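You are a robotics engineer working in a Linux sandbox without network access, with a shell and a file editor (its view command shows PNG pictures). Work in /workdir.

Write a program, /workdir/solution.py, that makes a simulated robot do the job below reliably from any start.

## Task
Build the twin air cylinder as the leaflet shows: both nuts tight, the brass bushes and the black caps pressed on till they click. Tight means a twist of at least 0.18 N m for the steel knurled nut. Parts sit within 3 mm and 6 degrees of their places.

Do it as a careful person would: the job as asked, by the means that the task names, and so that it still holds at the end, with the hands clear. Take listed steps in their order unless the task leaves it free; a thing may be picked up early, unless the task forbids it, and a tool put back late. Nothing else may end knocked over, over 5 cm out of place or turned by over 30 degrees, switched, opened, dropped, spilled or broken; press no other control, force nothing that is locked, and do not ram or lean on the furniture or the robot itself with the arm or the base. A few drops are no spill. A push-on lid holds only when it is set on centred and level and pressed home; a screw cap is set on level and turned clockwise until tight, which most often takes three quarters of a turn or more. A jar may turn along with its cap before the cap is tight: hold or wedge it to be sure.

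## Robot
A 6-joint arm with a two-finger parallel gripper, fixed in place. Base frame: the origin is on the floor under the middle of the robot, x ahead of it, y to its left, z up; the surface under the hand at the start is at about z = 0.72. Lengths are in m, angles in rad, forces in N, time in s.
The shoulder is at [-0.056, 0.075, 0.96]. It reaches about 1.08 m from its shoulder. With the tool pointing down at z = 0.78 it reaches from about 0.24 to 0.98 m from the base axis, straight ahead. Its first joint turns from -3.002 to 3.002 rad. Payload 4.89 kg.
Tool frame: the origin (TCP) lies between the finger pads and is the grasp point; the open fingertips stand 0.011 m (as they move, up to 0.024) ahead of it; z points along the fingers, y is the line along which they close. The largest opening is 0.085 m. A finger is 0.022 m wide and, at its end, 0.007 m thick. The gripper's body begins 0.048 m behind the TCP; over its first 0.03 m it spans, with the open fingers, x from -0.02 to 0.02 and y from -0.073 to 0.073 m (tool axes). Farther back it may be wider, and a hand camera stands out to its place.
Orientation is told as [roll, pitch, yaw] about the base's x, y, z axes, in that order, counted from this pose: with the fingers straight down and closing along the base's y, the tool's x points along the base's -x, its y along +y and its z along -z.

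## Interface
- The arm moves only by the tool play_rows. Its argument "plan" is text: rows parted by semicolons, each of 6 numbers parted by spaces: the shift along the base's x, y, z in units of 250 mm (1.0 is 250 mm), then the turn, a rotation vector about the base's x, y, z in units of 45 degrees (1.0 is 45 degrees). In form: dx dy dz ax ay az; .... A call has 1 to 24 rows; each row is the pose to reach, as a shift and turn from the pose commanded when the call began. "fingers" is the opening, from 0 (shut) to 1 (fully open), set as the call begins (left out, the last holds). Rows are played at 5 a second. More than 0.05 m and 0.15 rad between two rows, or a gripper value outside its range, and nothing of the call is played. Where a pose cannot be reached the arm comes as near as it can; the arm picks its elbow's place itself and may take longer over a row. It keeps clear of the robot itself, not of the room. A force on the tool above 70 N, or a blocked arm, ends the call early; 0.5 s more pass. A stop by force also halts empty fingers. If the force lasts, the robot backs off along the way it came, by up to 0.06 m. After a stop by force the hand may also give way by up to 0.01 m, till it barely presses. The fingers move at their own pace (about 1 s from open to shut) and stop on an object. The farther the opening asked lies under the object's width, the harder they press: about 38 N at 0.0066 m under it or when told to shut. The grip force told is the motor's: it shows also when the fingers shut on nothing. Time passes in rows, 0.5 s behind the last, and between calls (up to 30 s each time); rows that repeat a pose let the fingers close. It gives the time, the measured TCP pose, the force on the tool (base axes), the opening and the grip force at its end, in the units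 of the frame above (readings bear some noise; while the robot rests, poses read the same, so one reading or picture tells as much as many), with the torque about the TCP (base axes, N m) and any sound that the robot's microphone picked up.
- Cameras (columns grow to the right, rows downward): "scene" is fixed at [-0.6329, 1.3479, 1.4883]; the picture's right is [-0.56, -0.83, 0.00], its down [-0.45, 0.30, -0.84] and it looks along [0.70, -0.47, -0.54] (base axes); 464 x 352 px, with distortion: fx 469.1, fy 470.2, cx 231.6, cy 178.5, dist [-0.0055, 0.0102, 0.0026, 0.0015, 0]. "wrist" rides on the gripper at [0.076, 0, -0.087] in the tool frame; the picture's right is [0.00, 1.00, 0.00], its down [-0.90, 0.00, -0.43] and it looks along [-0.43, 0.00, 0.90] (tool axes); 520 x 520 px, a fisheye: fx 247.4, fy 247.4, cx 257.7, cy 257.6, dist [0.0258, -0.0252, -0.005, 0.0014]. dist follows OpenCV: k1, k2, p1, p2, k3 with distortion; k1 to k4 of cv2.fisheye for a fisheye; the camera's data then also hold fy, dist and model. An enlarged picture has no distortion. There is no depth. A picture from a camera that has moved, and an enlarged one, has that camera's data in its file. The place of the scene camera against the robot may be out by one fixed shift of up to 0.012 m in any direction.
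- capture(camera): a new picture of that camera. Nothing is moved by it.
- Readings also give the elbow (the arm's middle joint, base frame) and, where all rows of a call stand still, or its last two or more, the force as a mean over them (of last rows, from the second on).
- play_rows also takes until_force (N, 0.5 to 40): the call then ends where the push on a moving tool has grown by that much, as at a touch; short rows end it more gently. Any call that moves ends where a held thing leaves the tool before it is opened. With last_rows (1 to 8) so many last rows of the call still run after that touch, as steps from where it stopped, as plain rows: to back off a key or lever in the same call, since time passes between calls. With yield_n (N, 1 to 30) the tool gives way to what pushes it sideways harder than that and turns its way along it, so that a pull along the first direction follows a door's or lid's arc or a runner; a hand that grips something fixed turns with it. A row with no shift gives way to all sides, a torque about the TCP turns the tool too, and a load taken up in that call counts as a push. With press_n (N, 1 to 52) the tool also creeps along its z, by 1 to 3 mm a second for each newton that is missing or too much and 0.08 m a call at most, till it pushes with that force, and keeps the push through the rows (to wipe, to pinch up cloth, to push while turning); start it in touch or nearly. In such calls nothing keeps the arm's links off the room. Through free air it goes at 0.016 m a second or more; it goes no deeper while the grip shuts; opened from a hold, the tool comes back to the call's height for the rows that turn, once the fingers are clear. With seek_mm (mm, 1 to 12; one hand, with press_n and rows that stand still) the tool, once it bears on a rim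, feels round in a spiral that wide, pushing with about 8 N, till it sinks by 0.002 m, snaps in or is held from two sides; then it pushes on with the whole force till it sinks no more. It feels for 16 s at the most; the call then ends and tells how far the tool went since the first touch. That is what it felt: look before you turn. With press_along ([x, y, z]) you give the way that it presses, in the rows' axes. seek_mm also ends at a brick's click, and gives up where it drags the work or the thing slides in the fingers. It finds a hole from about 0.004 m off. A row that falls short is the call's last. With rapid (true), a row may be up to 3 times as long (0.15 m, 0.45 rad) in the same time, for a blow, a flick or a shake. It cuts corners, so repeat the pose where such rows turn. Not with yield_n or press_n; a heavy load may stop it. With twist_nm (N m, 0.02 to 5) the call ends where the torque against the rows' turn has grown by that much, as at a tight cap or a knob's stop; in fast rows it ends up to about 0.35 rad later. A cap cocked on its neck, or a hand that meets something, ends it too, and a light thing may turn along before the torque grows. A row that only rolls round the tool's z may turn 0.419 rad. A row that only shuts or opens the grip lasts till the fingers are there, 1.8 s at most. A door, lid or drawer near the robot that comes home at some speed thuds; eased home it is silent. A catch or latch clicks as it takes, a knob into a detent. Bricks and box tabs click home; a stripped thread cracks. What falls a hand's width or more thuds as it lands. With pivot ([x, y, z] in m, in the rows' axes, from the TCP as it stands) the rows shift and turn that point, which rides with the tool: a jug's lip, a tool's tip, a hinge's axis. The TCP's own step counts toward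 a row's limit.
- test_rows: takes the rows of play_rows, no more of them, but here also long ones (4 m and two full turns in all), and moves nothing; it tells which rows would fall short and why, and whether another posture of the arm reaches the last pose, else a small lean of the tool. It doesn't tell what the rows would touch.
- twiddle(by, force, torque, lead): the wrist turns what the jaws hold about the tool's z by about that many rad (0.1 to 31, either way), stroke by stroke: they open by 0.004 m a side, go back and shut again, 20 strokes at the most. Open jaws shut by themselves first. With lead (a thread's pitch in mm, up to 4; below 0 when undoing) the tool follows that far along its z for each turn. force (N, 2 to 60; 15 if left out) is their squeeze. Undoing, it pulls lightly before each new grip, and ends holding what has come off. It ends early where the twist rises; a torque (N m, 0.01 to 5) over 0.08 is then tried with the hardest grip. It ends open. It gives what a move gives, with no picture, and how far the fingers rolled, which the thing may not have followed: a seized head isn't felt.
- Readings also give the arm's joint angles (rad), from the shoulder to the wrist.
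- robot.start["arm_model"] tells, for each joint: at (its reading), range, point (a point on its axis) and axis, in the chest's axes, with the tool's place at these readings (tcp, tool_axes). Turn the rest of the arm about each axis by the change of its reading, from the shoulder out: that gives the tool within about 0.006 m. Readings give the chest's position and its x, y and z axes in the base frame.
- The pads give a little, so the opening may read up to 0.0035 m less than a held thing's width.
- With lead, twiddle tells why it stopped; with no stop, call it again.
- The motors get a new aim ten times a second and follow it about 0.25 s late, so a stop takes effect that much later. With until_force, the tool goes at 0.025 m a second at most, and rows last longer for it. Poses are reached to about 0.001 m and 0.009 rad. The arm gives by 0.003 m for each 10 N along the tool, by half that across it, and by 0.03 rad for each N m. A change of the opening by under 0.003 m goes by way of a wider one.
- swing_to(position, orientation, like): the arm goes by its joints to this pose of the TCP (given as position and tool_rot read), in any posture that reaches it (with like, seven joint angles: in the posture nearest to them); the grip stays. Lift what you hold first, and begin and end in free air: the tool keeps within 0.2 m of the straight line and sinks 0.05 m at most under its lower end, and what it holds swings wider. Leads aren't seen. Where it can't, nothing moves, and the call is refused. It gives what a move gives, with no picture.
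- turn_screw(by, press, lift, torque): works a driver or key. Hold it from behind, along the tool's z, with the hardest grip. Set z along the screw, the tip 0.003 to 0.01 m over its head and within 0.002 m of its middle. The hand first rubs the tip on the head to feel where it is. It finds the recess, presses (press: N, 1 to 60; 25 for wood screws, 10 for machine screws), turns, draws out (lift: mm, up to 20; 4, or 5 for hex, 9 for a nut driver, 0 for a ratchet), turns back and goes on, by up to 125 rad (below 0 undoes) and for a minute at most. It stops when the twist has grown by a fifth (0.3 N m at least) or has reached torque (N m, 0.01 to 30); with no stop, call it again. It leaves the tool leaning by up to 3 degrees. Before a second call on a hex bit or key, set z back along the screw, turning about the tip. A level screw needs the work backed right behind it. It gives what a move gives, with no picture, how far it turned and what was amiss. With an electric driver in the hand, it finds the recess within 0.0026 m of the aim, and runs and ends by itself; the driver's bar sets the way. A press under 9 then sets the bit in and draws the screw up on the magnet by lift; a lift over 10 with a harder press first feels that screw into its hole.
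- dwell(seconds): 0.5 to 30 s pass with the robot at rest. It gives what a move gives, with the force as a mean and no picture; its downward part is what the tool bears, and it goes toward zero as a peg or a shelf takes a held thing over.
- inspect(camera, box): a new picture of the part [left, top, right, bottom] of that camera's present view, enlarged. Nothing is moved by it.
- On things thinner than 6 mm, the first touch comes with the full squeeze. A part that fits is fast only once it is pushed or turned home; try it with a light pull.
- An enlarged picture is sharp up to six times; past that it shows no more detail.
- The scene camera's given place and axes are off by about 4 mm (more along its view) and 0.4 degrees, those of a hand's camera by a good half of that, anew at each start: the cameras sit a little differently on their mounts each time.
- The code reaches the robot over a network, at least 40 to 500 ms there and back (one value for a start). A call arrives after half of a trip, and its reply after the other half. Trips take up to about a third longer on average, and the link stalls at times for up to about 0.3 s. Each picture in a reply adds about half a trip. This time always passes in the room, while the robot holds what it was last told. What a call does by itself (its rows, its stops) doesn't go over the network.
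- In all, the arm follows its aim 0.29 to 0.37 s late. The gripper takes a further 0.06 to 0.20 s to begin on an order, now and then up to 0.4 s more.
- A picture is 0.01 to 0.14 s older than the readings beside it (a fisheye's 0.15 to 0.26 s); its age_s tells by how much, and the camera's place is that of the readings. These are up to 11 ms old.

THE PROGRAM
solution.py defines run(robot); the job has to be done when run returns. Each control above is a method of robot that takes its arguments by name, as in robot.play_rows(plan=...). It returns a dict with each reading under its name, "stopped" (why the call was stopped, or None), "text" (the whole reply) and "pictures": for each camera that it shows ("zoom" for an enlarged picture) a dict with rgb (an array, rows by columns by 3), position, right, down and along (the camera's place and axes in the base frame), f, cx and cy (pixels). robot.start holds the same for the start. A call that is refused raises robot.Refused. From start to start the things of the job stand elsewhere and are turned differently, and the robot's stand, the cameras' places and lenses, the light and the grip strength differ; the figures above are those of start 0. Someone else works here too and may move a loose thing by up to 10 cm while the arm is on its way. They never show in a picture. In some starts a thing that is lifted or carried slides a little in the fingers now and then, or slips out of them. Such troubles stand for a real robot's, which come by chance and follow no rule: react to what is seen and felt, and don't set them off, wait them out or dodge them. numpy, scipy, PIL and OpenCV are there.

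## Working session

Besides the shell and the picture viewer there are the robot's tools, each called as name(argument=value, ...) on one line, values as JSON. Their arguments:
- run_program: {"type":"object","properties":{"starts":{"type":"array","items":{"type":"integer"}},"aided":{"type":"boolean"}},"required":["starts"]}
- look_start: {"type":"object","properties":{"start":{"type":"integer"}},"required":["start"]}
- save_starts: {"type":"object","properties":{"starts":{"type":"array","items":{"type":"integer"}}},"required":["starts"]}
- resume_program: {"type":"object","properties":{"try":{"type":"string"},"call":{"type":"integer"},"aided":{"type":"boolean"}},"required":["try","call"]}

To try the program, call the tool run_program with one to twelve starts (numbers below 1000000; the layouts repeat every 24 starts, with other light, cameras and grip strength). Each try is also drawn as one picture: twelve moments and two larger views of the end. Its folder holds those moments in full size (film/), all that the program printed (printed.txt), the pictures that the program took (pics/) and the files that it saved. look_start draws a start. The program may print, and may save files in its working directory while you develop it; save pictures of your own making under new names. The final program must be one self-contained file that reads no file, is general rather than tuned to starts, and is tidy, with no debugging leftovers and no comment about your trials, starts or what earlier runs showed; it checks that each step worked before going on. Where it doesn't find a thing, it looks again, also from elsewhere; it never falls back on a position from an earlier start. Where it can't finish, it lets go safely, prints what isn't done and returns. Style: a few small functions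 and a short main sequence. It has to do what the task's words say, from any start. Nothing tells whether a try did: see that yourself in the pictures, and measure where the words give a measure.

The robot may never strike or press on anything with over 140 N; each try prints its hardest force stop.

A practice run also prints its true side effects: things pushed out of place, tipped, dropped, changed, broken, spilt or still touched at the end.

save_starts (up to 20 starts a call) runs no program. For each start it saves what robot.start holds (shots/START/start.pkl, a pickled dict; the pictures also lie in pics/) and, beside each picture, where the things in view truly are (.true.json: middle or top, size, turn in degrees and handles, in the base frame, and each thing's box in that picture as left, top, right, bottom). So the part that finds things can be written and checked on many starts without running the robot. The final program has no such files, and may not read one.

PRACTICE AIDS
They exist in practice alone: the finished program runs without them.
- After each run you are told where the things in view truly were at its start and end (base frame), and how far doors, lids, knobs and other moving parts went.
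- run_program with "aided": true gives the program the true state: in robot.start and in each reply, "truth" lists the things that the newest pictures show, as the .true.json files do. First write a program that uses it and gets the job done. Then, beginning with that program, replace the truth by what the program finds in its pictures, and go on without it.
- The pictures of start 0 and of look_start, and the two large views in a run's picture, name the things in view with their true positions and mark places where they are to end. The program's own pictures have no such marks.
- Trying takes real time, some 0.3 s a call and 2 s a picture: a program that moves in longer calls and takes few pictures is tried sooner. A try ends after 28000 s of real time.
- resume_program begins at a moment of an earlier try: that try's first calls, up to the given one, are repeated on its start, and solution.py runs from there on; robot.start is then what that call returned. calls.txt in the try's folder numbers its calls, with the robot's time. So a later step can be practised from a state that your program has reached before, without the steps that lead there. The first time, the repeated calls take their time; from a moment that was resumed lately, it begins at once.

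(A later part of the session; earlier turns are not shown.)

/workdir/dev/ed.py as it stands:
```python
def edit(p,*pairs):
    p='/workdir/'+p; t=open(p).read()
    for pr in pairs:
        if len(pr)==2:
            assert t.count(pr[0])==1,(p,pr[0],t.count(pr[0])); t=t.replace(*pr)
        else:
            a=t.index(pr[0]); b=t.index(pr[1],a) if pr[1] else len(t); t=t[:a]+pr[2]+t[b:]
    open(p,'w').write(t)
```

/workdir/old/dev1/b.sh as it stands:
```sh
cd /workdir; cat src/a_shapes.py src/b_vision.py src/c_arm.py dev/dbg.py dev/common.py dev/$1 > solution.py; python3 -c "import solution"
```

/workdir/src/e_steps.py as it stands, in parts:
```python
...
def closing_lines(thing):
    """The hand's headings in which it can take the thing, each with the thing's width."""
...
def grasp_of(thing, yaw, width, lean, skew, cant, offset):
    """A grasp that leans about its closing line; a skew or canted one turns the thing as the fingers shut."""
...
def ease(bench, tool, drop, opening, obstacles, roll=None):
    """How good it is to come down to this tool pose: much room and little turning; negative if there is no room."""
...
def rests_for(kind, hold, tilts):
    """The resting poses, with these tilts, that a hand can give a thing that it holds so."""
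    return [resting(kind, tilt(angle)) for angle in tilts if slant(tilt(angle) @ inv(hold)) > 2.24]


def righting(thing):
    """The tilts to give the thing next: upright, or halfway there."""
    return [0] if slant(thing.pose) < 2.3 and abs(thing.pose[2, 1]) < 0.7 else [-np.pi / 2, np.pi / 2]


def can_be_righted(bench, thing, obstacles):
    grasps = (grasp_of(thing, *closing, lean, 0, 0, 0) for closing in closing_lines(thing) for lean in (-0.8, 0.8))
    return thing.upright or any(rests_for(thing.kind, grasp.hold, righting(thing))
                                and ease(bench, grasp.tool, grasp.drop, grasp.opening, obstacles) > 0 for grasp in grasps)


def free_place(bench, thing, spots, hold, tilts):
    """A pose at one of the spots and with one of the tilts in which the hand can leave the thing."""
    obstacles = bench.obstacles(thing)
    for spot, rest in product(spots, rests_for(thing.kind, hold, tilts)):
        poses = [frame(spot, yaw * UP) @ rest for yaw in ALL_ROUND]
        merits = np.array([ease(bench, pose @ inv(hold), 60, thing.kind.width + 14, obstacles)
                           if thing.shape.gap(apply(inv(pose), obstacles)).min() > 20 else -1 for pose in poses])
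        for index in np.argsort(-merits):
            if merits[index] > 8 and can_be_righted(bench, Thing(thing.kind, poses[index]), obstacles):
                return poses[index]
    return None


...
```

```bash
cd /workdir && cat dev/plan.py dev/b.sh dev/hooks.py; ls; ls runs 2>/dev/null | tail -20
```

```text
# offline dry run of the planner on the true layouts
exec(open('/workdir/dev/off.py').read())
L=pickle.load(open('/workdir/dev/leaf.pkl','rb'))
for s_,c,y in ((0,(106,389),173),(12,(370,-254),93),(23,(376,7),95)): L[s_]=frame((*c,720),np.radians(y)*UP)@frame((0,-96.5,0),(np.pi/3,0,0))
class R: Refused=ZeroDivisionError
def sim(s,T=None):
    r=R(); r.start=start_of(s%24); b=Bench(r); arm=b.arm; b.put(b.leaflet,L[s%24]); out=[]
    for t in T or truth(s): adopt(b,t,None)
    def go(p,o=None,plan=True):
        if plan:
            w=b.way(p,max(o or 0,arm.opening))
            if b.lowest(w[1][0])>260 and len(w[0])>1: out.append('high%d'%b.lowest(w[1][0]))
            m=b.room([q for l in w for q in arm.links.through(l,16)],max(o or 0,arm.opening),b.obstacles(b.held),-99,bool(b.held))
            if m<8: out.append('way%.0f'%m)
        arm.aim=arm.pose=p; arm.joints=[arm.links.roll(p)]; arm.opening=o or arm.opening
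    def pick(bench,t):
        g=plan_grasp(b,t); go(raised(g.tool,g.drop),g.opening); b.held,b.hold,b.width=t,g.hold,g.width; arm.opening=t.kind.width
        lean=np.pi-slant(g.tool); m=ease(b,g.tool,g.drop,g.opening,b.obstacles(t))
        if lean>.01 or m<8: out.append('%s r%d lean%.2f%s skew%.1f off%.0f m%.0f'%(t.kind.name[-6:],norm((t.middle-arm.links.shoulder)[:2]),lean,'u' if g.tool[2,0]>0 else 'd',norm(turn_between(t.pose,g.tool@g.hold)) if not t.round else 0,norm((apply(g.tool,(0,0,12))-t.middle)[:2]),m))
        return g
    global pick_up,let_go
    pick_up=pick; arm.play=arm.move=lambda *a,**k:0; b.check=lambda *a:1
    def let_go(bench,h): b.held=None
    try:
        p0=b.base.pose; bring_base_near(b)
        if apart(p0,b.base.pose): out.append('BASE moved %.0f'%apart(p0,b.base.pose)); go(b.base.pose@inv(p0)@arm.aim,plan=False)
        for t in b.parts:
            n=0
            while (g:=pick(b,t)).via is not None:
                n+=1; out.append('>%.0f,%.0f z%.0f'%(*g.via[:2,3],g.via[2,2]))
                if n>4: raise Trouble('loop')
                go(raised(g.via,30)@inv(b.hold)); t.pose=g.via; b.held=None; go(raised(arm.aim,max(0,t.skin[:,2].max()-720+15-b.lowest(arm.aim))),t.kind.width+9,False)
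            k=t.kind; depth={SLEEVE:SLEEVE_RELEASE,NUT:THREAD_START}.get(k,k.level); turn=over_seat(b,t,b.hold,depth,-2.4 if k is NUT else None)
            low=raised(b.seat(t)@turn,depth-k.level)@inv(b.hold); m=ease(b,low,k.entry+35-depth,k.width+9,b.obstacles(t))
            if m<4: out.append('%s seat m%.0f'%(k.name,m))
            go(raised(low,k.entry+35-depth)); b.held=None; t.fitted=True; b.put(b.base,b.base.pose); go(raised(low,(140 if k is BARREL else 182)-b.lowest(low)),k.width+9,False)
    except Trouble as e: out.append('FAIL '+str(e)+' '+(t.kind.name))
    return out
if __name__=='__main__':
  for s in map(int,sys.argv[1:]):
    t0=time.time(); o=sim(s); print(s,'%.0fs'%(time.time()-t0),'; '.join(o),flush=True)
#!/bin/bash
# b.sh final | b.sh | b.sh RUNFOLDER CALL
cd /workdir
python3 - "$@" <<'PY'
import sys,glob
a=sys.argv[1:]
t='\n\n\n'.join(open(f).read().strip('\n') for f in sorted(glob.glob('src/*.py')))+'\n'
if a!=['final']: t+=open('dev/hooks.py').read()+'RESUME=%r\n'%((a[0],int(a[1])) if a else None,)+'STRESS=%s\n'%__import__('os').environ.get('STRESS',0)
open('solution.py','w').write(t); compile(t,'s','exec'); print(len(t.splitlines()),'lines')
PY


# ======== dev hooks
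import pickle, time, sys, os, traceback, functools
np.set_printoptions(precision=1,suppress=True,linewidth=250)
_LOG=open('log.txt','w',buffering=1); _S=dict(calls=0,pics=0,depth=0,clock=0,bench=None)
def _log(*a): print('#%d t%.0f'%(_S['calls'],_S['clock']),'  '*_S['depth'],*a,file=_LOG)
def _p(pose): return 'None' if pose is None else '%s tilt%s yaw%.1f'%(pose[:3,3],(pose[:2,2]*1000).round(0),np.degrees(heading(pose)))
def _overlay(tag,thing,view,others=(),before=None):
    im=np.ascontiguousarray(view.picture['rgb'][...,::-1]); k=640/max(im.shape[:2]); im=cv2.resize(im,None,fx=k,fy=k,interpolation=cv2.INTER_CUBIC)
    for t,c in ((before,(255,128,0)),(thing,(0,0,255) if thing.kind is not YOKE else (0,255,0))):
        if t is None: continue
        P=view.edges(t,[o for o in others if o is not thing])[0]
        if len(P):
            for u in view.project(apply(t.pose,P[::1+(t is before)*2])): cv2.circle(im,tuple(np.int32(((u+.5)*k-.5)*8)),7,c,-1,cv2.LINE_AA,3)
    _S['pics']+=1; cv2.putText(im,'%d #%d %s'%(_S['pics'],_S['calls'],tag),(5,22),0,.7,(255,0,255),2)
    cv2.imwrite('f%03d.jpg'%_S['pics'],im,[1,80]); return 'f%03d'%_S['pics']
class _Proxy:
    def __init__(s,r,start=None): s._r=r; s.start=start or r.start; s.Refused=r.Refused
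    def __getattr__(s,n):
        f=getattr(s._r,n)
        def g(**k):
            _S['calls']+=1
            try: r=f(**k)
            except Exception as e: _log('!!',n,repr(e)[:300]); raise
            _S['clock']=r.get('clock',_S['clock'])
            if n not in('capture','inspect'):
                o={a:(round(b,3) if isinstance(b,float) else b) for a,b in k.items() if a not in('plan','position','orientation','like','press_along')}
                _log('.',n[:4],k.get('plan','').count(';')+1,o or '',1000*np.array(r['position']),'j%.2f'%r['joint angles'][-1],'F',r.get('mean force',r['wrist_force']),'Tz',r['torque'][2],'w%.1f'%(1000*r['grip_width']),r.get('heard') or '',r.get('stopped') or '')
            return r
        return g
_locate=locate
def locate(thing,view,slack,others=(),axes=None,enough=0.58):
    before=Thing(thing.kind,thing.pose); share=_locate(thing,view,slack,others,axes,0.001); who=sys._getframe(1).f_code.co_name
    if who in('check','look_closely'): who=sys._getframe(2).f_code.co_name
    if who in("<listcomp>","<dictcomp>"): who=sys._getframe(2).f_code.co_name
    if (who=='look_on_guide' and (share or 0)<.6) or (who=='review' and (share or 1)>.55):
        if share is not None and share<enough: thing.pose=before.pose; return 0
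        return share
    quiet=who in('<lambda>','calibrate','review') or (who=='likeness' and (share or 0)<.5) or (who=='nut_gap' and (share or 0)>.7)
    name='' if quiet else _overlay('%s %s %.2f'%(who,thing.kind.name,share or -1),thing,view,others,before)
    if who!='likeness' or (share or 0)>.5: _log('see',who,thing.kind.name,None if share is None else '%.2f'%share,_p(thing.pose),'d',(thing.pose-before.pose)[:3,3],view.has_colour(thing) if who=='likeness' else '',name)
    if who in('likeness','pick_up') and (share or 0)>.55:
        P=thing.shape.skin; _S.setdefault('col',[]).append((who,thing.kind.name,share,thing.pose,name,sample(view.rgb,view.project(apply(thing.pose,P*(.8,.8,1)))[None])[0],np.percentile(view.rgb[::8,::8],(50,75),axis=(0,1)))); pickle.dump(_S['col'],open('col.pkl','wb'))
    if share is not None and share<enough: thing.pose=before.pose; return 0
    return share
def _wrap(name):
    f=globals().get(name)
    if f is None: return
    @functools.wraps(f)
    def g(*a,**k):
        _log('>',name,*[x.kind.name+('' if not x.seat else '%+d'%x.seat) for x in a if isinstance(x,Thing)],*[round(x,2) for x in a if isinstance(x,(int,float))]); _S['depth']+=1
        try: r=f(*a,**k)
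        except Exception as e: _log('!',name,repr(e)); raise
        finally: _S['depth']-=1
        if isinstance(r,Grasp): _log('  grasp',_p(r.tool),'open%.0f'%r.opening,'via',_p(r.via))
        if name=='measure_hold': _log('  hold',_p(DOWNWARD@a[0].hold))
        if name=='adopt': _log('  at',_p(a[1].pose))
        return r
    globals()[name]=g
for _n in 'find_leaflet search scan adopt calibrate pick_up plan_grasp measure_hold let_go put_down bring_base_near check_assembly line_up sink press_till_click start_thread look_on_guide set_aside fit reach_for_nut run_down tighten recover withdraw drag_near inspect_work'.split(): _wrap(_n)
def _things(b): return [b.leaflet,b.base,b.rack,*b.parts]
def _save(b):
    d={k:v for k,v in vars(b).items() if k not in('arm','leaflet','base','rack','parts','held','scene')}
    a={k:v for k,v in vars(b.arm).items() if k not in('robot','links','lens')}
    T=[{k:v for k,v in vars(t).items() if k not in('kind','view')} for t in _things(b)]
    _S.setdefault('states',{})[_S['calls']]=pickle.dumps((d,a,T,_things(b).index(b.held) if b.held else None))
    pickle.dump((b.arm.robot.start,_S['states']),open('state.pkl','wb'))
_persist=persist
def persist(bench,step,*a):
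    _save(bench); _S['bench']=bench
    if _S.get('skip'):
        if _S['skip']>0: _S['skip']-=1; _S['persists']=_S.get('persists',0)+1; return
    _S['persists']=_S.get('persists',0)+1; bench._persists=_S['persists']; _save(bench)
    _log('== STEP',step.__name__,*[x.kind.name for x in a if isinstance(x,Thing)],'cpu%.0f'%time.process_time()); return _persist(bench,step,*a)
_recover=recover
def recover(bench,trouble,**k): _save(bench); _S['tr']=_S.get('tr',0)+1; _log('TROUBLE',trouble); return _recover(bench,trouble,**k)
_travel=Bench.travel; _RNG=np.random.default_rng(int(time.time()*1e3)%2**31)
def _dropping(self,goal,opening=None):
    t=self.held
    if STRESS and t and t.kind is not BASE and not getattr(t,'dropped',0) and _RNG.random()<STRESS:
        t.dropped=1; rows=[p for leg in self.way(goal,self.arm.opening) for p in self.arm.links.through(leg)+leg[-1:]]
        k=_RNG.integers(0,len(rows)); self.arm.play(rows[:k]); _log('DROP',t.kind.name,k,len(rows),'h%.0f'%self.lowest(self.arm.pose))
        self.arm.play(rows[k:k+6],self.width+6); raise Trouble('dropped '+t.kind.name)
    return _travel(self,goal,opening)
Bench.travel=_dropping
_print=print
def print(*a,**k):
    if 'file' in k or not str(a[0]).startswith('Trying'): _print(*a,**k)
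_run=run; _Bench=Bench
def run(robot):
    global Bench
    if RESUME:
        start,states=pickle.load(open('/workdir/runs/%s/state.pkl'%RESUME[0],'rb')); now=robot.start; robot=_Proxy(robot,start)
        def Bench(r):
            b=_Bench(r); d,a,T,h=pickle.loads(states[RESUME[1]]); vars(b).update(d); vars(b.arm).update(a)
            for t,v in zip(_things(b),T): vars(t).update(v)
            b.held=None if h is None else _things(b)[h]; _S['calls']=RESUME[1]; _S['skip']=b._persists-1; return b
        globals()['find_leaflet']=lambda b:0
    else: robot=_Proxy(robot)
    try: _run(robot)
    except Exception: _log(traceback.format_exc()); print(traceback.format_exc()[-700:])
    print('troubles',_S.get('tr',0),'calls',_S['calls'],'clock %.0f'%_S['clock'],'cpu %.0f'%time.process_time())
dev
old
pics
runs
shots
solution.py
src
start0
017_start17
017_start20
017_start22
017_start3
017_start4
017_start5
018_start25
018_start26
018_start29
018_start31
018_start32
018_start33
019_start25
019_start26
019_start31
019_start33
019_start34
019_start35
019_start39
019_start42
```

```bash
cd /workdir && python3 - <<'E'
exec(open('/workdir/dev/ed.py').read())
edit('src/e_steps.py',
('''def can_be_righted(bench, thing, obstacles):
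    grasps = (grasp_of(thing, *closing, lean, 0, 0, 0) for closing in closing_lines(thing) for lean in (-0.8, 0.8))
    return thing.upright or any(rests_for(thing.kind, grasp.hold, righting(thing))
                                and ease(bench, grasp.tool, grasp.drop, grasp.opening, obstacles) > 0 for grasp in grasps)
''','''def can_be_retaken(bench, thing, obstacles):
    """Whether the next grasp is to be had: a straight one if the thing stands, else one that rights it."""
    leans, least = ([0], 6) if thing.upright else ([-0.8, 0.8], 0)
    grasps = (grasp_of(thing, *closing, lean, 0, 0, 0) for closing in closing_lines(thing) for lean in leans)
    return any(rests_for(thing.kind, grasp.hold, righting(thing))
               and ease(bench, grasp.tool, grasp.drop, grasp.opening, obstacles) > least for grasp in grasps)
'''),
('can_be_righted(bench, Thing','can_be_retaken(bench, Thing'))
E
cat dev/off.py | head -20; (python3 dev/plan.py 12 20 0 17 1 2 3 4 5 6 7 8 > /tmp/p1.txt 2>&1 &) ; python3 dev/plan.py 9 10 11 13 14 15 16 18 19 21 22 23 > /tmp/p2.txt 2>&1; sleep 20; cat /tmp/p1.txt /tmp/p2.txt
```

```text
import os,sys,glob,json,pickle,time
os.environ['OMP_NUM_THREADS']='1'
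for _f in sorted(glob.glob('/workdir/src/*.py')): exec(compile(open(_f).read(),_f,'exec'))
np.set_printoptions(precision=2,suppress=True,linewidth=200)
KN={k.name.split()[-1]:k for k in PARTS+(BASE,)}
def truth(s):
    T={}
    for f in glob.glob(f'/workdir/shots/{s%24}/pics/*.true.json'):
        J=json.load(open(f)); J=J if isinstance(J,list) else J['things']
        for t in J: T[(t['name'],tuple(t['centre']))]=t
    out=[]
    for t in T.values():
        k=t['name'].split()[-1]; y=np.radians(t['yaw'])
        if k in KN and k!='leaflet': out.append(Thing(KN[k],frame(np.r_[t['centre'][:2],t['foot_top_z'][0]]*1000,y*UP)@frame((0,9*(k=='base'),0))))
    a,b=[t.pose[:3,3] for t in out if t.kind is ROD]
    out.append(Thing(RACK,frame(np.r_[(a+b)[:2]/2,720],np.arctan2(*(a-b)[1::-1])*UP)))
    return out
def start_of(s): return pickle.load(open(f'/workdir/shots/{s}/start.pkl','rb'))
def survey_views(s):
    S,log=pickle.load(open(f'/workdir/runs/015_start{s}/log.pkl','rb'))
12 22s base r891 lean0.10d skew0.0 off0 m11; BASE moved 57; sleeve r901 lean0.45d skew0.0 off0 m6; >756,-463 z1; nut r957 lean0.20u skew0.0 off0 m16; >816,-73 z1
20 20s BASE moved 90; nut r1025 lean0.58d skew0.0 off0 m16; >887,239 z1; way2; yoke r747 lean0.20u skew0.0 off0 m4; >797,239 z1; way2; way6; cap r662 lean0.00d skew0.0 off2 m5; >617,299 z1; way7
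0 19s BASE moved 25; yoke r930 lean0.45d skew0.0 off0 m8; >160,780 z1; cap r904 lean0.10d skew0.0 off0 m16; >130,840 z1
17 20s head r1049 lean0.86u skew0.6 off1 m16; >879,242 z1; bush r970 lean0.20u skew0.0 off2 m16; >819,362 z1; cap r1054 lean0.70d skew0.0 off1 m16; >879,242 z1
1 16s BASE moved 31; sleeve r944 lean0.10d skew0.0 off0 m16; >374,587 z1; bush r932 lean0.10u skew0.0 off0 m16; >854,317 z1
2 18s bush r717 lean0.10u skew0.0 off0 m7; >795,153 z1
3 16s head r956 lean0.20d skew0.0 off0 m16; >496,732 z1; cap r1028 lean0.58d skew0.0 off1 m16; >556,702 z1
4 19s BASE moved 42; nut r954 lean0.20d skew0.0 off0 m16; >766,286 z1; cap r924 lean0.10d skew0.0 off0 m16; >856,316 z1
5 16s on rod r911 lean0.10d skew0.0 off0 m16; on rod r907 lean0.10d skew0.0 off0 m16; sleeve r974 lean0.32d skew0.0 off0 m16; >806,400 z1; head r1038 lean0.80u skew0.2 off1 m16; >536,520 z1
6 13s 
7 17s bush r823 lean0.00d skew0.0 off0 m5; yoke r1020 lean0.58u skew0.0 off0 m16; >824,394 z1
8 16s bush r963 lean0.20d skew0.0 off0 m16; >896,198 z1
9 18s head r922 lean0.10d skew0.0 off0 m16; >761,478 z1; bush r729 lean0.00d skew0.0 off0 m5
10 21s sleeve r922 lean0.10d skew0.0 off0 m16; >731,523 z1; head r947 lean0.32d skew0.0 off0 m16; >851,313 z1; nut r930 lean0.10d skew0.0 off0 m16; >791,433 z1; bush r713 lean0.10u skew0.0 off0 m9; >821,133 z1; yoke r922 lean0.10u skew0.0 off0 m16; >911,103 z1
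11 17s nut r1003 lean0.45d skew0.0 off0 m16; >793,377 z1
13 19s >402,773 z1; barrel r969 lean0.32u skew0.0 off0 m16; >672,533 z1; way8; bush r668 lean0.00d skew0.0 off2 m4; >582,323 z1
14 18s barrel r913 lean0.10d skew0.0 off0 m16; >778,471 z1; head r1014 lean0.70u skew0.2 off1 m16; >868,261 z1; yoke r1004 lean0.70d skew0.6 off0 m16; >868,261 z1
15 15s on rod r901 lean0.10u skew0.0 off0 m16
16 15s 
18 15s on rod r901 lean0.10d skew0.0 off0 m16
19 14s 
21 16s head r933 lean0.20d skew0.0 off0 m16; >330,599 z1; cap r567 lean0.20d skew0.0 off0 m7; >540,359 z1
22 19s on rod r901 lean0.10d skew0.0 off0 m16; head r949 lean0.32d skew0.4 off0 m16; >454,399 z1; nut r865 lean0.10d skew0.0 off2 m4; >664,399 z1; cap r965 lean0.20u skew0.0 off0 m16; >754,489 z1
23 17s barrel r870 lean0.00d skew0.0 off0 m7
```

```bash
cd /workdir && rm -rf old/src4 && cp -r src old/src4 && dev/b.sh && tail -2 solution.py
```

```text
1636 lines
RESUME=None
STRESS=0
```

run_program(starts=[7,8,9,10,11,15,18,21,24,36,41,44])

```text
start 7: the program ran to its end; ended at 1026 s after 466 calls; force stops 0; side effects: none; picture: runs/020_start7/film.png
truly, at the start (base frame, m): cylinder base middle [0.648, 0.417, 0.785], turned -46.0 degrees; blue cylinder head middle [0.764, 0.226, 0.73], turned -41.0 degrees; red yoke middle [1.049, 0.253, 0.726], turned 169.0 degrees; cylinder barrel middle [0.485, 0.517, 0.765], turned -70.0 degrees; piston rod middle [0.576, 0.626, 0.803], turned -45.0 degrees; white stop sleeve middle [0.755, 0.551, 0.735], turned 117.0 degrees; cylinder barrel middle [0.468, 0.335, 0.765], turned -131.0 degrees; piston rod middle [0.626, 0.576, 0.803], turned -45.0 degrees; white stop sleeve middle [0.519, 0.601, 0.735], turned 99.0 degrees; steel knurled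 nut middle [0.569, 0.299, 0.73], turned 6.0 degrees; brass guide bush middle [0.776, 0.491, 0.732], turned -134.0 degrees; black buffer cap middle [0.806, 0.298, 0.729], turned 165.0 degrees; steel knurled nut middle [0.928, 0.11, 0.73], turned 35.0 degrees; brass guide bush middle [0.785, 0.391, 0.732], turned 145.0 degrees; black buffer cap middle [0.877, 0.192, 0.729], turned -123.0 degrees
truly, at the end (base frame, m): cylinder base middle [0.648, 0.418, 0.785], turned -46.0 degrees; blue cylinder head middle [0.655, 0.424, 0.831], turned -46.0 degrees; red yoke middle [0.656, 0.424, 0.876], turned -46.0 degrees; cylinder barrel middle [0.673, 0.405, 0.781], turned -71.0 degrees; cylinder barrel middle [0.637, 0.443, 0.781], turned -117.0 degrees; steel knurled nut middle [0.708, 0.369, 0.851], turned 16.0 degrees; brass guide bush middle [0.673, 0.405, 0.841], turned -135.0 degrees; black buffer cap middle [0.674, 0.405, 0.892], turned 178.0 degrees; steel knurled nut middle [0.602, 0.478, 0.851], turned 176.0 degrees; brass guide bush middle [0.637, 0.443, 0.841], turned -170.0 degrees; black buffer cap middle [0.637, 0.443, 0.892], turned -110.0 degrees; leaflet middle [0.914, 0.675, 0.853], turned -47.0 degrees
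The cylinder is built.
troubles 1 calls 466 clock 1026 cpu 138

start 8: the program ran to its end; ended at 1122 s after 640 calls; force stops 0; side effects: none; picture: runs/020_start8/film.png
truly, at the start (base frame, m): cylinder base middle [0.503, 0.55, 0.785], turned -34.0 degrees; blue cylinder head middle [0.566, 0.257, 0.73], turned -47.0 degrees; red yoke middle [0.868, 0.047, 0.726], turned 22.0 degrees; cylinder barrel middle [0.632, 0.695, 0.765], turned -162.0 degrees; piston rod middle [0.506, 0.697, 0.803], turned -45.0 degrees; white stop sleeve middle [0.347, 0.546, 0.735], turned -146.0 degrees; cylinder barrel middle [0.298, 0.472, 0.765], turned -18.0 degrees; piston rod middle [0.555, 0.647, 0.803], turned -45.0 degrees; white stop sleeve middle [0.529, 0.387, 0.735], turned -5.0 degrees; steel knurled nut middle [0.634, 0.579, 0.73], turned 57.0 degrees; brass guide bush middle [0.977, 0.294, 0.732], turned -110.0 degrees; black buffer cap middle [0.663, 0.407, 0.729], turned 39.0 degrees; steel knurled nut middle [0.652, 0.485, 0.73], turned 154.0 degrees; brass guide bush middle [0.865, 0.319, 0.732], turned 26.0 degrees; black buffer cap middle [0.725, 0.285, 0.729], turned -22.0 degrees
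truly, at the end (base frame, m): cylinder base middle [0.503, 0.551, 0.785], turned -34.0 degrees; blue cylinder head middle [0.508, 0.558, 0.831], turned -34.0 degrees; red yoke middle [0.508, 0.558, 0.876], turned 146.0 degrees; cylinder barrel middle [0.486, 0.573, 0.781], turned -151.0 degrees; cylinder barrel middle [0.529, 0.543, 0.781], turned -21.0 degrees; steel knurled nut middle [0.571, 0.516, 0.851], turned 151.0 degrees; brass guide bush middle [0.487, 0.573, 0.842], turned 21.0 degrees; black buffer cap middle [0.53, 0.544, 0.892], turned 49.0 degrees; steel knurled nut middle [0.445, 0.6, 0.852], turned -71.0 degrees; brass guide bush middle [0.53, 0.544, 0.841], turned 52.0 degrees; black buffer cap middle [0.486, 0.573, 0.892], turned 4.0 degrees; leaflet middle [0.859, 0.708, 0.853], turned -53.0 degrees
The cylinder is built.
troubles 3 calls 640 clock 1122 cpu 140

start 9: the program ran to its end; ended at 3164 s after 1352 calls; force stops 0; side effects: twin cap on the floor; picture: runs/020_start9/film.png
truly, at the start (base frame, m): cylinder base middle [0.529, 0.504, 0.785], turned 137.0 degrees; blue cylinder head middle [0.803, 0.547, 0.73], turned -158.0 degrees; red yoke middle [0.54, 0.284, 0.726], turned -2.0 degrees; cylinder barrel middle [0.16, 0.585, 0.765], turned 154.0 degrees; piston rod middle [0.293, 0.838, 0.803], turned -45.0 degrees; white stop sleeve middle [0.468, 0.659, 0.735], turned -68.0 degrees; cylinder barrel middle [0.407, 0.679, 0.765], turned 149.0 degrees; piston rod middle [0.343, 0.788, 0.803], turned -45.0 degrees; white stop sleeve middle [0.5, 0.715, 0.735], turned -114.0 degrees; steel knurled nut middle [0.662, 0.582, 0.73], turned -20.0 degrees; brass guide bush middle [0.441, 0.622, 0.732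], turned 121.0 degrees; black buffer cap middle [0.687, 0.359, 0.729], turned 144.0 degrees; steel knurled nut middle [0.577, 0.615, 0.73], turned 107.0 degrees; brass guide bush middle [0.385, 0.481, 0.732], turned -153.0 degrees; black buffer cap middle [0.404, 0.419, 0.729], turned -174.0 degrees
truly, at the end (base frame, m): cylinder base middle [0.529, 0.504, 0.785], turned 137.0 degrees; blue cylinder head middle [0.523, 0.498, 0.831], turned 137.0 degrees; red yoke middle [0.524, 0.498, 0.876], turned -42.0 degrees; cylinder barrel middle [0.542, 0.48, 0.781], turned 126.0 degrees; cylinder barrel middle [0.504, 0.515, 0.781], turned 151.0 degrees; piston rod middle [0.504, 0.515, 0.814], turned -73.0 degrees; steel knurled nut middle [0.467, 0.549, 0.851], turned -16.0 degrees; brass guide bush middle [0.543, 0.48, 0.841], turned 12.0 degrees; steel knurled nut middle [0.579, 0.446, 0.851], turned 100.0 degrees; brass guide bush middle [0.504, 0.515, 0.841], turned -150.0 degrees; black buffer cap middle [0.543, 0.48, 0.892], turned -171.0 degrees; leaflet middle [0.646, 0.856, 0.853], turned -32.0 degrees
Stopped: the cap is not where it should be. Not done: cap.
troubles 16 calls 1352 clock 3164 cpu 1107

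start 10: the program ran to its end; ended at 1229 s after 599 calls; force stops 0; side effects: none; picture: runs/020_start10/film.png
truly, at the start (base frame, m): cylinder base middle [0.636, 0.125, 0.785], turned -29.0 degrees; blue cylinder head middle [0.939, 0.354, 0.73], turned -38.0 degrees; red yoke middle [0.968, 0.163, 0.726], turned -48.0 degrees; cylinder barrel middle [0.725, 0.397, 0.765], turned 33.0 degrees; piston rod middle [0.576, 0.626, 0.803], turned -45.0 degrees; white stop sleeve middle [0.609, 0.741, 0.735], turned 108.0 degrees; cylinder barrel middle [0.743, 0.452, 0.765], turned 137.0 degrees; piston rod middle [0.626, 0.576, 0.803], turned -45.0 degrees; white stop sleeve middle [0.587, 0.405, 0.735], turned 174.0 degrees; steel knurled nut middle [0.865, 0.466, 0.73], turned 59.0 degrees; brass guide bush middle [0.635, 0.326, 0.732], turned -126.0 degrees; black buffer cap middle [0.784, 0.002, 0.729], turned 79.0 degrees; steel knurled nut middle [0.846, 0.015, 0.73], turned 55.0 degrees; brass guide bush middle [0.758, 0.147, 0.732], turned -161.0 degrees; black buffer cap middle [0.735, 0.229, 0.729], turned -9.0 degrees
truly, at the end (base frame, m): cylinder base middle [0.636, 0.125, 0.785], turned -29.0 degrees; blue cylinder head middle [0.64, 0.134, 0.831], turned -29.0 degrees; red yoke middle [0.64, 0.134, 0.876], turned -29.0 degrees; cylinder barrel middle [0.663, 0.121, 0.781], turned 64.0 degrees; cylinder barrel middle [0.617, 0.146, 0.781], turned 123.0 degrees; steel knurled nut middle [0.707, 0.096, 0.851], turned 147.0 degrees; brass guide bush middle [0.663, 0.121, 0.841], turned -140.0 degrees; black buffer cap middle [0.617, 0.146, 0.892], turned 95.0 degrees; steel knurled nut middle [0.574, 0.17, 0.851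], turned 151.0 degrees; brass guide bush middle [0.618, 0.146, 0.841], turned -99.0 degrees; black buffer cap middle [0.663, 0.121, 0.892], turned -22.0 degrees
The cylinder is built.
troubles 4 calls 599 clock 1229 cpu 170

start 11: the program ran to its end; ended at 1016 s after 595 calls; force stops 0; side effects: none; picture: runs/020_start11/film.png
truly, at the start (base frame, m): cylinder base middle [0.718, 0.228, 0.785], turned -59.0 degrees; blue cylinder head middle [0.848, 0.42, 0.73], turned -142.0 degrees; red yoke middle [0.851, 0.274, 0.726], turned -123.0 degrees; cylinder barrel middle [0.44, 0.724, 0.765], turned 85.0 degrees; piston rod middle [0.506, 0.767, 0.803], turned -45.0 degrees; white stop sleeve middle [0.694, 0.627, 0.735], turned -153.0 degrees; cylinder barrel middle [0.648, 0.482, 0.765], turned -6.0 degrees; piston rod middle [0.555, 0.718, 0.803], turned -45.0 degrees; white stop sleeve middle [0.541, 0.656, 0.735], turned 27.0 degrees; steel knurled nut middle [0.999, 0.354, 0.73], turned -168.0 degrees; brass guide bush middle [0.586, 0.53, 0.732], turned 16.0 degrees; black buffer cap middle [0.894, 0.363, 0.729], turned -103.0 degrees; steel knurled nut middle [0.527, 0.584, 0.73], turned 141.0 degrees; brass guide bush middle [0.866, 0.147, 0.732], turned 20.0 degrees; black buffer cap middle [0.703, 0.522, 0.729], turned 170.0 degrees
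truly, at the end (base frame, m): cylinder base middle [0.717, 0.228, 0.785], turned -59.0 degrees; blue cylinder head middle [0.725, 0.232, 0.831], turned -59.0 degrees; red yoke middle [0.725, 0.232, 0.876], turned -59.0 degrees; cylinder barrel middle [0.711, 0.254, 0.781], turned 41.0 degrees; cylinder barrel middle [0.738, 0.21, 0.781], turned -20.0 degrees; steel knurled nut middle [0.764, 0.167, 0.851], turned 105.0 degrees; brass guide bush middle [0.712, 0.254, 0.842], turned -13.0 degrees; black buffer cap middle [0.739, 0.21, 0.892], turned -116.0 degrees; steel knurled nut middle [0.685, 0.297, 0.852], turned -41.0 degrees; brass guide bush middle [0.739, 0.21, 0.841], turned 21.0 degrees; black buffer cap middle [0.712, 0.254, 0.892], turned 141.0 degrees
The cylinder is built.
troubles 3 calls 595 clock 1016 cpu 124

start 15: the program ran to its end; ended at 797 s after 444 calls; force stops 0; side effects: none; picture: runs/020_start15/film.png
truly, at the start (base frame, m): cylinder base middle [0.46, 0.346, 0.785], turned -132.0 degrees; blue cylinder head middle [0.724, 0.438, 0.73], turned -38.0 degrees; red yoke middle [0.847, 0.265, 0.726], turned 134.0 degrees; cylinder barrel middle [0.476, 0.508, 0.765], turned -165.0 degrees; piston rod middle [0.47, 0.803, 0.803], turned -45.0 degrees; white stop sleeve middle [0.357, 0.658, 0.735], turned -137.0 degrees; cylinder barrel middle [0.333, 0.697, 0.765], turned -137.0 degrees; piston rod middle [0.52, 0.753, 0.803], turned -45.0 degrees; white stop sleeve middle [0.574, 0.657, 0.735], turned -117.0 degrees; steel knurled nut middle [0.599, 0.602, 0.73], turned 80.0 degrees; brass guide bush middle [0.879, 0.415, 0.732], turned 108.0 degrees; black buffer cap middle [0.564, 0.278, 0.729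], turned 129.0 degrees; steel knurled nut middle [0.721, 0.615, 0.73], turned 45.0 degrees; brass guide bush middle [0.501, 0.64, 0.732], turned -31.0 degrees; black buffer cap middle [0.733, 0.172, 0.729], turned -124.0 degrees
truly, at the end (base frame, m): cylinder base middle [0.46, 0.346, 0.785], turned -132.0 degrees; blue cylinder head middle [0.467, 0.34, 0.831], turned 48.0 degrees; red yoke middle [0.467, 0.34, 0.876], turned 48.0 degrees; cylinder barrel middle [0.484, 0.359, 0.781], turned 168.0 degrees; cylinder barrel middle [0.449, 0.32, 0.781], turned 165.0 degrees; steel knurled nut middle [0.416, 0.283, 0.851], turned 77.0 degrees; brass guide bush middle [0.485, 0.359, 0.841], turned 110.0 degrees; black buffer cap middle [0.45, 0.321, 0.892], turned 132.0 degrees; steel knurled nut middle [0.518, 0.396, 0.851], turned 0.0 degrees; brass guide bush middle [0.45, 0.321, 0.841], turned -29.0 degrees; black buffer cap middle [0.485, 0.359, 0.892], turned -107.0 degrees
The cylinder is built.
troubles 0 calls 444 clock 797 cpu 110

start 18: the program ran to its end; ended at 838 s after 441 calls; force stops 0; side effects: none; picture: runs/020_start18/film.png
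truly, at the start (base frame, m): cylinder base middle [0.555, 0.635, 0.785], turned -136.0 degrees; blue cylinder head middle [0.864, 0.326, 0.73], turned -135.0 degrees; red yoke middle [0.681, 0.528, 0.726], turned 156.0 degrees; cylinder barrel middle [0.325, 0.764, 0.765], turned 62.0 degrees; piston rod middle [0.47, 0.803, 0.803], turned -45.0 degrees; white stop sleeve middle [0.514, 0.499, 0.735], turned 36.0 degrees; cylinder barrel middle [0.339, 0.524, 0.765], turned 127.0 degrees; piston rod middle [0.52, 0.753, 0.803], turned -45.0 degrees; white stop sleeve middle [0.402, 0.823, 0.735], turned 60.0 degrees; steel knurled nut middle [0.798, 0.521, 0.73], turned 54.0 degrees; brass guide bush middle [0.663, 0.415, 0.732], turned -24.0 degrees; black buffer cap middle [0.582, 0.45, 0.729], turned -3.0 degrees; steel knurled nut middle [0.635, 0.339, 0.73], turned 166.0 degrees; brass guide bush middle [0.636, 0.476, 0.732], turned 48.0 degrees; black buffer cap middle [0.846, 0.409, 0.729], turned 149.0 degrees
truly, at the end (base frame, m): cylinder base middle [0.555, 0.636, 0.785], turned -136.0 degrees; blue cylinder head middle [0.561, 0.629, 0.831], turned -136.0 degrees; red yoke middle [0.561, 0.629, 0.876], turned 44.0 degrees; cylinder barrel middle [0.579, 0.647, 0.781], turned 31.0 degrees; cylinder barrel middle [0.542, 0.611, 0.781], turned 82.0 degrees; steel knurled nut middle [0.615, 0.682, 0.852], turned -86.0 degrees; brass guide bush middle [0.579, 0.647, 0.842], turned -10.0 degrees; black buffer cap middle [0.542, 0.611, 0.892], turned 11.0 degrees; steel knurled nut middle [0.506, 0.576, 0.851], turned -157.0 degrees; brass guide bush middle [0.542, 0.611, 0.841], turned 76.0 degrees; black buffer cap middle [0.58, 0.647, 0.892],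 turned 178.0 degrees; leaflet middle [0.734, 0.861, 0.853], turned -31.0 degrees
The cylinder is built.
troubles 0 calls 441 clock 838 cpu 118

start 21: the program ran to its end; ended at 807 s after 477 calls; force stops 0; side effects: none; picture: runs/020_start21/film.png
truly, at the start (base frame, m): cylinder base middle [0.546, 0.517, 0.785], turned 42.0 degrees; blue cylinder head middle [0.76, 0.617, 0.73], turned 156.0 degrees; red yoke middle [0.783, 0.198, 0.726], turned 69.0 degrees; cylinder barrel middle [0.362, 0.671, 0.765], turned -97.0 degrees; piston rod middle [0.47, 0.732, 0.803], turned -45.0 degrees; white stop sleeve middle [0.402, 0.776, 0.735], turned -151.0 degrees; cylinder barrel middle [0.342, 0.824, 0.765], turned -107.0 degrees; piston rod middle [0.519, 0.683, 0.803], turned -45.0 degrees; white stop sleeve middle [0.228, 0.665, 0.735], turned 80.0 degrees; steel knurled nut middle [0.8, 0.394, 0.73], turned 135.0 degrees; brass guide bush middle [0.718, 0.122, 0.732], turned -47.0 degrees; black buffer cap middle [0.757, 0.503, 0.729], turned -162.0 degrees; steel knurled nut middle [0.763, 0.276, 0.73], turned -15.0 degrees; brass guide bush middle [0.616, 0.237, 0.732], turned 115.0 degrees; black buffer cap middle [0.444, 0.418, 0.729], turned 71.0 degrees
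truly, at the end (base frame, m): cylinder base middle [0.546, 0.517, 0.785], turned 42.0 degrees; blue cylinder head middle [0.54, 0.524, 0.831], turned -138.0 degrees; red yoke middle [0.54, 0.524, 0.876], turned 42.0 degrees; cylinder barrel middle [0.559, 0.541, 0.781], turned -130.0 degrees; cylinder barrel middle [0.52, 0.506, 0.781], turned -170.0 degrees; steel knurled nut middle [0.484, 0.473, 0.851], turned 92.0 degrees; brass guide bush middle [0.559, 0.541, 0.841], turned -5.0 degrees; black buffer cap middle [0.559, 0.541, 0.892], turned -150.0 degrees; steel knurled nut middle [0.596, 0.575, 0.852], turned 97.0 degrees; brass guide bush middle [0.521, 0.506, 0.841], turned 142.0 degrees; black buffer cap middle [0.52, 0.507, 0.892], turned 24.0 degrees; leaflet middle [0.861, 0.768, 0.853], turned -44.0 degrees
The cylinder is built.
troubles 1 calls 477 clock 807 cpu 120

start 24: the program ran to its end; ended at 1151 s after 611 calls; force stops 0; side effects: none; picture: runs/020_start24/film.png
truly, at the start (base frame, m): cylinder base middle [0.405, 0.815, 0.785], turned 137.0 degrees; blue cylinder head middle [0.226, 0.676, 0.73], turned -72.0 degrees; red yoke middle [-0.015, 0.927, 0.726], turned -24.0 degrees; cylinder barrel middle [0.427, 0.446, 0.765], turned 13.0 degrees; piston rod middle [0.435, 0.65, 0.803], turned 180.0 degrees; white stop sleeve middle [0.258, 0.804, 0.735], turned -61.0 degrees; cylinder barrel middle [0.392, 0.522, 0.765], turned -143.0 degrees; piston rod middle [0.365, 0.65, 0.803], turned 180.0 degrees; white stop sleeve middle [0.567, 0.549, 0.735], turned 49.0 degrees; steel knurled nut middle [0.119, 0.788, 0.73], turned -44.0 degrees; brass guide bush middle [-0.098, 0.677, 0.732], turned -110.0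 degrees; black buffer cap middle [0.121, 0.902, 0.729], turned -21.0 degrees; steel knurled nut middle [0.051, 0.592, 0.73], turned -165.0 degrees; brass guide bush middle [0.031, 0.703, 0.732], turned -99.0 degrees; black buffer cap middle [0.011, 0.789, 0.729], turned 31.0 degrees; leaflet middle [0.106, 0.389, 0.853], turned 173.0 degrees
truly, at the end (base frame, m): cylinder base middle [0.388, 0.798, 0.785], turned 137.0 degrees; blue cylinder head middle [0.382, 0.791, 0.831], turned -43.0 degrees; red yoke middle [0.383, 0.792, 0.876], turned -43.0 degrees; cylinder barrel middle [0.401, 0.774, 0.781], turned 90.0 degrees; cylinder barrel middle [0.363, 0.809, 0.781], turned -130.0 degrees; steel knurled nut middle [0.327, 0.843, 0.852], turned -102.0 degrees; brass guide bush middle [0.364, 0.809, 0.842], turned -43.0 degrees; black buffer cap middle [0.401, 0.774, 0.892], turned -2.0 degrees; steel knurled nut middle [0.437, 0.739, 0.851], turned 73.0 degrees; brass guide bush middle [0.401, 0.773, 0.841], turned -122.0 degrees; black buffer cap middle [0.364, 0.809, 0.892], turned 3.0 degrees
The cylinder is built.
troubles 8 calls 611 clock 1151 cpu 242

start 36: the program ran to its end; ended at 905 s after 487 calls; force stops 0; side effects: none; picture: runs/020_start36/film.png
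truly, at the start (base frame, m): cylinder base middle [0.869, -0.355, 0.785], turned -94.0 degrees; blue cylinder head middle [0.613, -0.104, 0.73], turned -113.0 degrees; red yoke middle [0.716, -0.259, 0.726], turned 53.0 degrees; cylinder barrel middle [0.577, -0.58, 0.765], turned -138.0 degrees; piston rod middle [0.65, -0.535, 0.803], turned 90.0 degrees; white stop sleeve middle [0.765, -0.562, 0.735], turned -87.0 degrees; cylinder barrel middle [0.668, -0.414, 0.765], turned -10.0 degrees; piston rod middle [0.65, -0.465, 0.803], turned 90.0 degrees; white stop sleeve middle [0.748, -0.348, 0.735], turned 86.0 degrees; steel knurled nut middle [1.005, -0.157, 0.73], turned -95.0 degrees; brass guide bush middle [0.892, 0.038, 0.732], turned -24.0 degrees; black buffer cap middle [0.972, 0.045, 0.729], turned -43.0 degrees; steel knurled nut middle [0.605, 0.082, 0.73], turned 100.0 degrees; brass guide bush middle [0.883, -0.14, 0.732], turned -113.0 degrees; black buffer cap middle [0.725, -0.15, 0.729], turned -126.0 degrees; leaflet middle [0.37, -0.254, 0.853], turned 93.0 degrees
truly, at the end (base frame, m): cylinder base middle [0.839, -0.314, 0.785], turned -94.0 degrees; blue cylinder head middle [0.848, -0.314, 0.831], turned -93.0 degrees; red yoke middle [0.848, -0.314, 0.876], turned 86.0 degrees; cylinder barrel middle [0.847, -0.34, 0.781], turned -51.0 degrees; cylinder barrel middle [0.85, -0.289, 0.781], turned 1.0 degrees; steel knurled nut middle [0.853, -0.239, 0.851], turned -66.0 degrees; brass guide bush middle [0.85, -0.288, 0.841], turned -42.0 degrees; black buffer cap middle [0.85, -0.288, 0.892], turned -76.0 degrees; steel knurled nut middle [0.844, -0.39, 0.851], turned 101.0 degrees; black buffer cap middle [0.847, -0.34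, 0.892], turned -130.0 degrees
The cylinder is built.
troubles 0 calls 487 clock 905 cpu 129

start 41: the program ran to its end; ended at 1070 s after 534 calls; force stops 0; side effects: none; picture: runs/020_start41/film.png
truly, at the start (base frame, m): cylinder base middle [0.705, 0.413, 0.785], turned 62.0 degrees; blue cylinder head middle [1.02, 0.423, 0.73], turned -85.0 degrees; red yoke middle [0.863, 0.094, 0.726], turned 86.0 degrees; cylinder barrel middle [0.863, 0.388, 0.765], turned -29.0 degrees; piston rod middle [0.611, 0.661, 0.803], turned -45.0 degrees; white stop sleeve middle [0.482, 0.788, 0.735], turned -80.0 degrees; cylinder barrel middle [0.554, 0.573, 0.765], turned -142.0 degrees; piston rod middle [0.661, 0.612, 0.803], turned -45.0 degrees; white stop sleeve middle [0.513, 0.737, 0.735], turned -108.0 degrees; steel knurled nut middle [0.615, 0.201, 0.73], turned 156.0 degrees; brass guide bush middle [0.665, 0.224, 0.732], turned 71.0 degrees; black buffer cap middle [0.699, 0.27, 0.729], turned -53.0 degrees; steel knurled nut middle [0.747, 0.284, 0.73], turned -138.0 degrees; brass guide bush middle [0.843, 0.574, 0.732], turned 161.0 degrees; black buffer cap middle [1.085, 0.249, 0.729], turned 147.0 degrees
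truly, at the end (base frame, m): cylinder base middle [0.706, 0.412, 0.785], turned 62.0 degrees; blue cylinder head middle [0.698, 0.416, 0.831], turned -118.0 degrees; red yoke middle [0.698, 0.416, 0.876], turned 62.0 degrees; cylinder barrel middle [0.685, 0.393, 0.781], turned -28.0 degrees; cylinder barrel middle [0.71, 0.439, 0.781], turned -171.0 degrees; steel knurled nut middle [0.661, 0.35, 0.851], turned -150.0 degrees; brass guide bush middle [0.685, 0.393, 0.841], turned 73.0 degrees; black buffer cap middle [0.685, 0.393, 0.892], turned -52.0 degrees; steel knurled nut middle [0.734, 0.484, 0.852], turned 87.0 degrees; brass guide bush middle [0.71, 0.439, 0.842], turned 43.0 degrees; black buffer cap middle [0.71, 0.439, 0.892], turned 178.0 degrees; leaflet middle [0.887, 0.775, 0.853], turned -43.0 degrees
The cylinder is built.
troubles 3 calls 534 clock 1070 cpu 149

start 44: the program ran to its end; ended at 954 s after 485 calls; force stops 0; side effects: none; picture: runs/020_start44/film.png
truly, at the start (base frame, m): cylinder base middle [0.83, 0.432, 0.785], turned -128.0 degrees; blue cylinder head middle [0.758, 0.17, 0.73], turned 41.0 degrees; red yoke middle [0.751, 0.285, 0.726], turned 23.0 degrees; cylinder barrel middle [0.63, 0.395, 0.765], turned 167.0 degrees; piston rod middle [0.576, 0.626, 0.803], turned -45.0 degrees; white stop sleeve middle [0.527, 0.556, 0.735], turned 157.0 degrees; cylinder barrel middle [0.523, 0.457, 0.765], turned 25.0 degrees; piston rod middle [0.626, 0.576, 0.803], turned -45.0 degrees; white stop sleeve middle [0.775, 0.556, 0.735], turned 10.0 degrees; steel knurled nut middle [0.51, 0.293, 0.73], turned 79.0 degrees; brass guide bush middle [0.923, 0.116, 0.732], turned 42.0 degrees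; black buffer cap middle [0.646, 0.309, 0.729], turned -152.0 degrees; steel knurled nut middle [1.049, 0.27, 0.73], turned -165.0 degrees; brass guide bush middle [0.574, 0.346, 0.732], turned -97.0 degrees; black buffer cap middle [0.909, -0.006, 0.729], turned 18.0 degrees
truly, at the end (base frame, m): cylinder base middle [0.742, 0.427, 0.785], turned -129.0 degrees; blue cylinder head middle [0.75, 0.422, 0.831], turned 51.0 degrees; red yoke middle [0.75, 0.422, 0.876], turned 52.0 degrees; cylinder barrel middle [0.733, 0.401, 0.781], turned -142.0 degrees; cylinder barrel middle [0.765, 0.442, 0.781], turned 31.0 degrees; steel knurled nut middle [0.702, 0.362, 0.851], turned 101.0 degrees; brass guide bush middle [0.766, 0.442, 0.841], turned 63.0 degrees; black buffer cap middle [0.733, 0.402, 0.892], turned 169.0 degrees; steel knurled nut middle [0.797, 0.481, 0.851], turned -149.0 degrees; brass guide bush middle [0.733, 0.402, 0.841], turned -61.0 degrees; black buffer cap middle [0.766, 0.442, 0.892], turned 54.0 degrees; leaflet middle [1.006, 0.625, 0.853], turned -44.0 degrees
The cylinder is built.
troubles 0 calls 485 clock 954 cpu 120
```

```bash
cd /workdir; for d in runs/020_*; do echo "== $d"; grep -h TROUBLE $d/log.txt | cut -c1-140; done; cat dev/tr.sh
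```

```text
== runs/020_start10
#89 t179  TROUBLE stopped in row 11: the held thing left the tool; the commanded pose is now the measured one
#249 t537  TROUBLE stopped in row 12: the held thing left the tool; the commanded pose is now the measured one
#256 t559  TROUBLE the nut lies the other way up
#517 t1075  TROUBLE the yoke is not in the fingers
== runs/020_start11
#179 t354  TROUBLE the nut is not where it should be
#186 t378  TROUBLE the nut calls for another grasp
#366 t687  TROUBLE the nut does not run down its thread
== runs/020_start15
== runs/020_start18
== runs/020_start21
#197 t347  TROUBLE the nut is not where it should be
== runs/020_start24
#72 t144  TROUBLE stopped in row 12: the held thing left the tool; the commanded pose is now the measured one
#84 t173  TROUBLE stopped in row 4: the held thing left the tool; the commanded pose is now the measured one
#405 t730  TROUBLE stopped in row 14: the held thing left the tool; the commanded pose is now the measured one
#418 t756  TROUBLE stopped in row 14: the held thing left the tool; the commanded pose is now the measured one
#432 t795  TROUBLE the bush is not in the fingers
#443 t830  TROUBLE the bush is not in the fingers
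#454 t866  TROUBLE the bush is not in the fingers
#517 t992  TROUBLE stopped in row 8: the held thing left the tool; the commanded pose is now the measured one
== runs/020_start36
== runs/020_start41
#158 t319  TROUBLE stopped in row 3: the held thing left the tool; the commanded pose is now the measured one
#196 t432  TROUBLE stopped in row 2: it sank and bears again, or is held from two sides; the commanded pose is now the measured one
#491 t990  TROUBLE the cap calls for another grasp
== runs/020_start44
== runs/020_start7
#164 t374  TROUBLE the head is not in the fingers
== runs/020_start8
#340 t660  TROUBLE the nut does not run down its thread
#420 t762  TROUBLE the nut does not run down its thread
#479 t845  TROUBLE the nut does not get tight
== runs/020_start9
#162 t371  TROUBLE stopped in row 19: the held thing left the tool; the commanded pose is now the measured one
#257 t596  TROUBLE the nut is not in the fingers
#385 t857  TROUBLE the bush is not in the fingers
#412 t930  TROUBLE the bush is not in the fingers
#455 t1036  TROUBLE stopped in row 10: the held thing left the tool; the commanded pose is now the measured one
#573 t1298  TROUBLE stopped in row 15: the held thing left the tool; the commanded pose is now the measured one
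#668 t1511  TROUBLE the cap is not where it should be
#689 t1570  TROUBLE the cap is not where it should be
#708 t1631  TROUBLE the cap is not where it should be
#728 t1694  TROUBLE the cap is not where it should be
#821 t1922  TROUBLE the cap is not where it should be
#918 t2144  TROUBLE the cap is not where it should be
#1015 t2368  TROUBLE the cap is not where it should be
#1033 t2425  TROUBLE the cap is not where it should be
#1128 t2650  TROUBLE the cap is not where it should be
#1224 t2876  TROUBLE the cap is not where it should be
#!/bin/bash
# tr.sh folder before after
grep -v '> check_assembly\|> measure_hold\|> plan_grasp\|! \|> adopt' /workdir/runs/$1/log.txt | sed 's/; the commanded pose is now the measured one//; s/tilt\[0\. 0\.\]//g; s/  */ /g; s/stopped in //' | cut -c1-165 | grep -B${2:-4} -A${3:-8} TROUBLE
```

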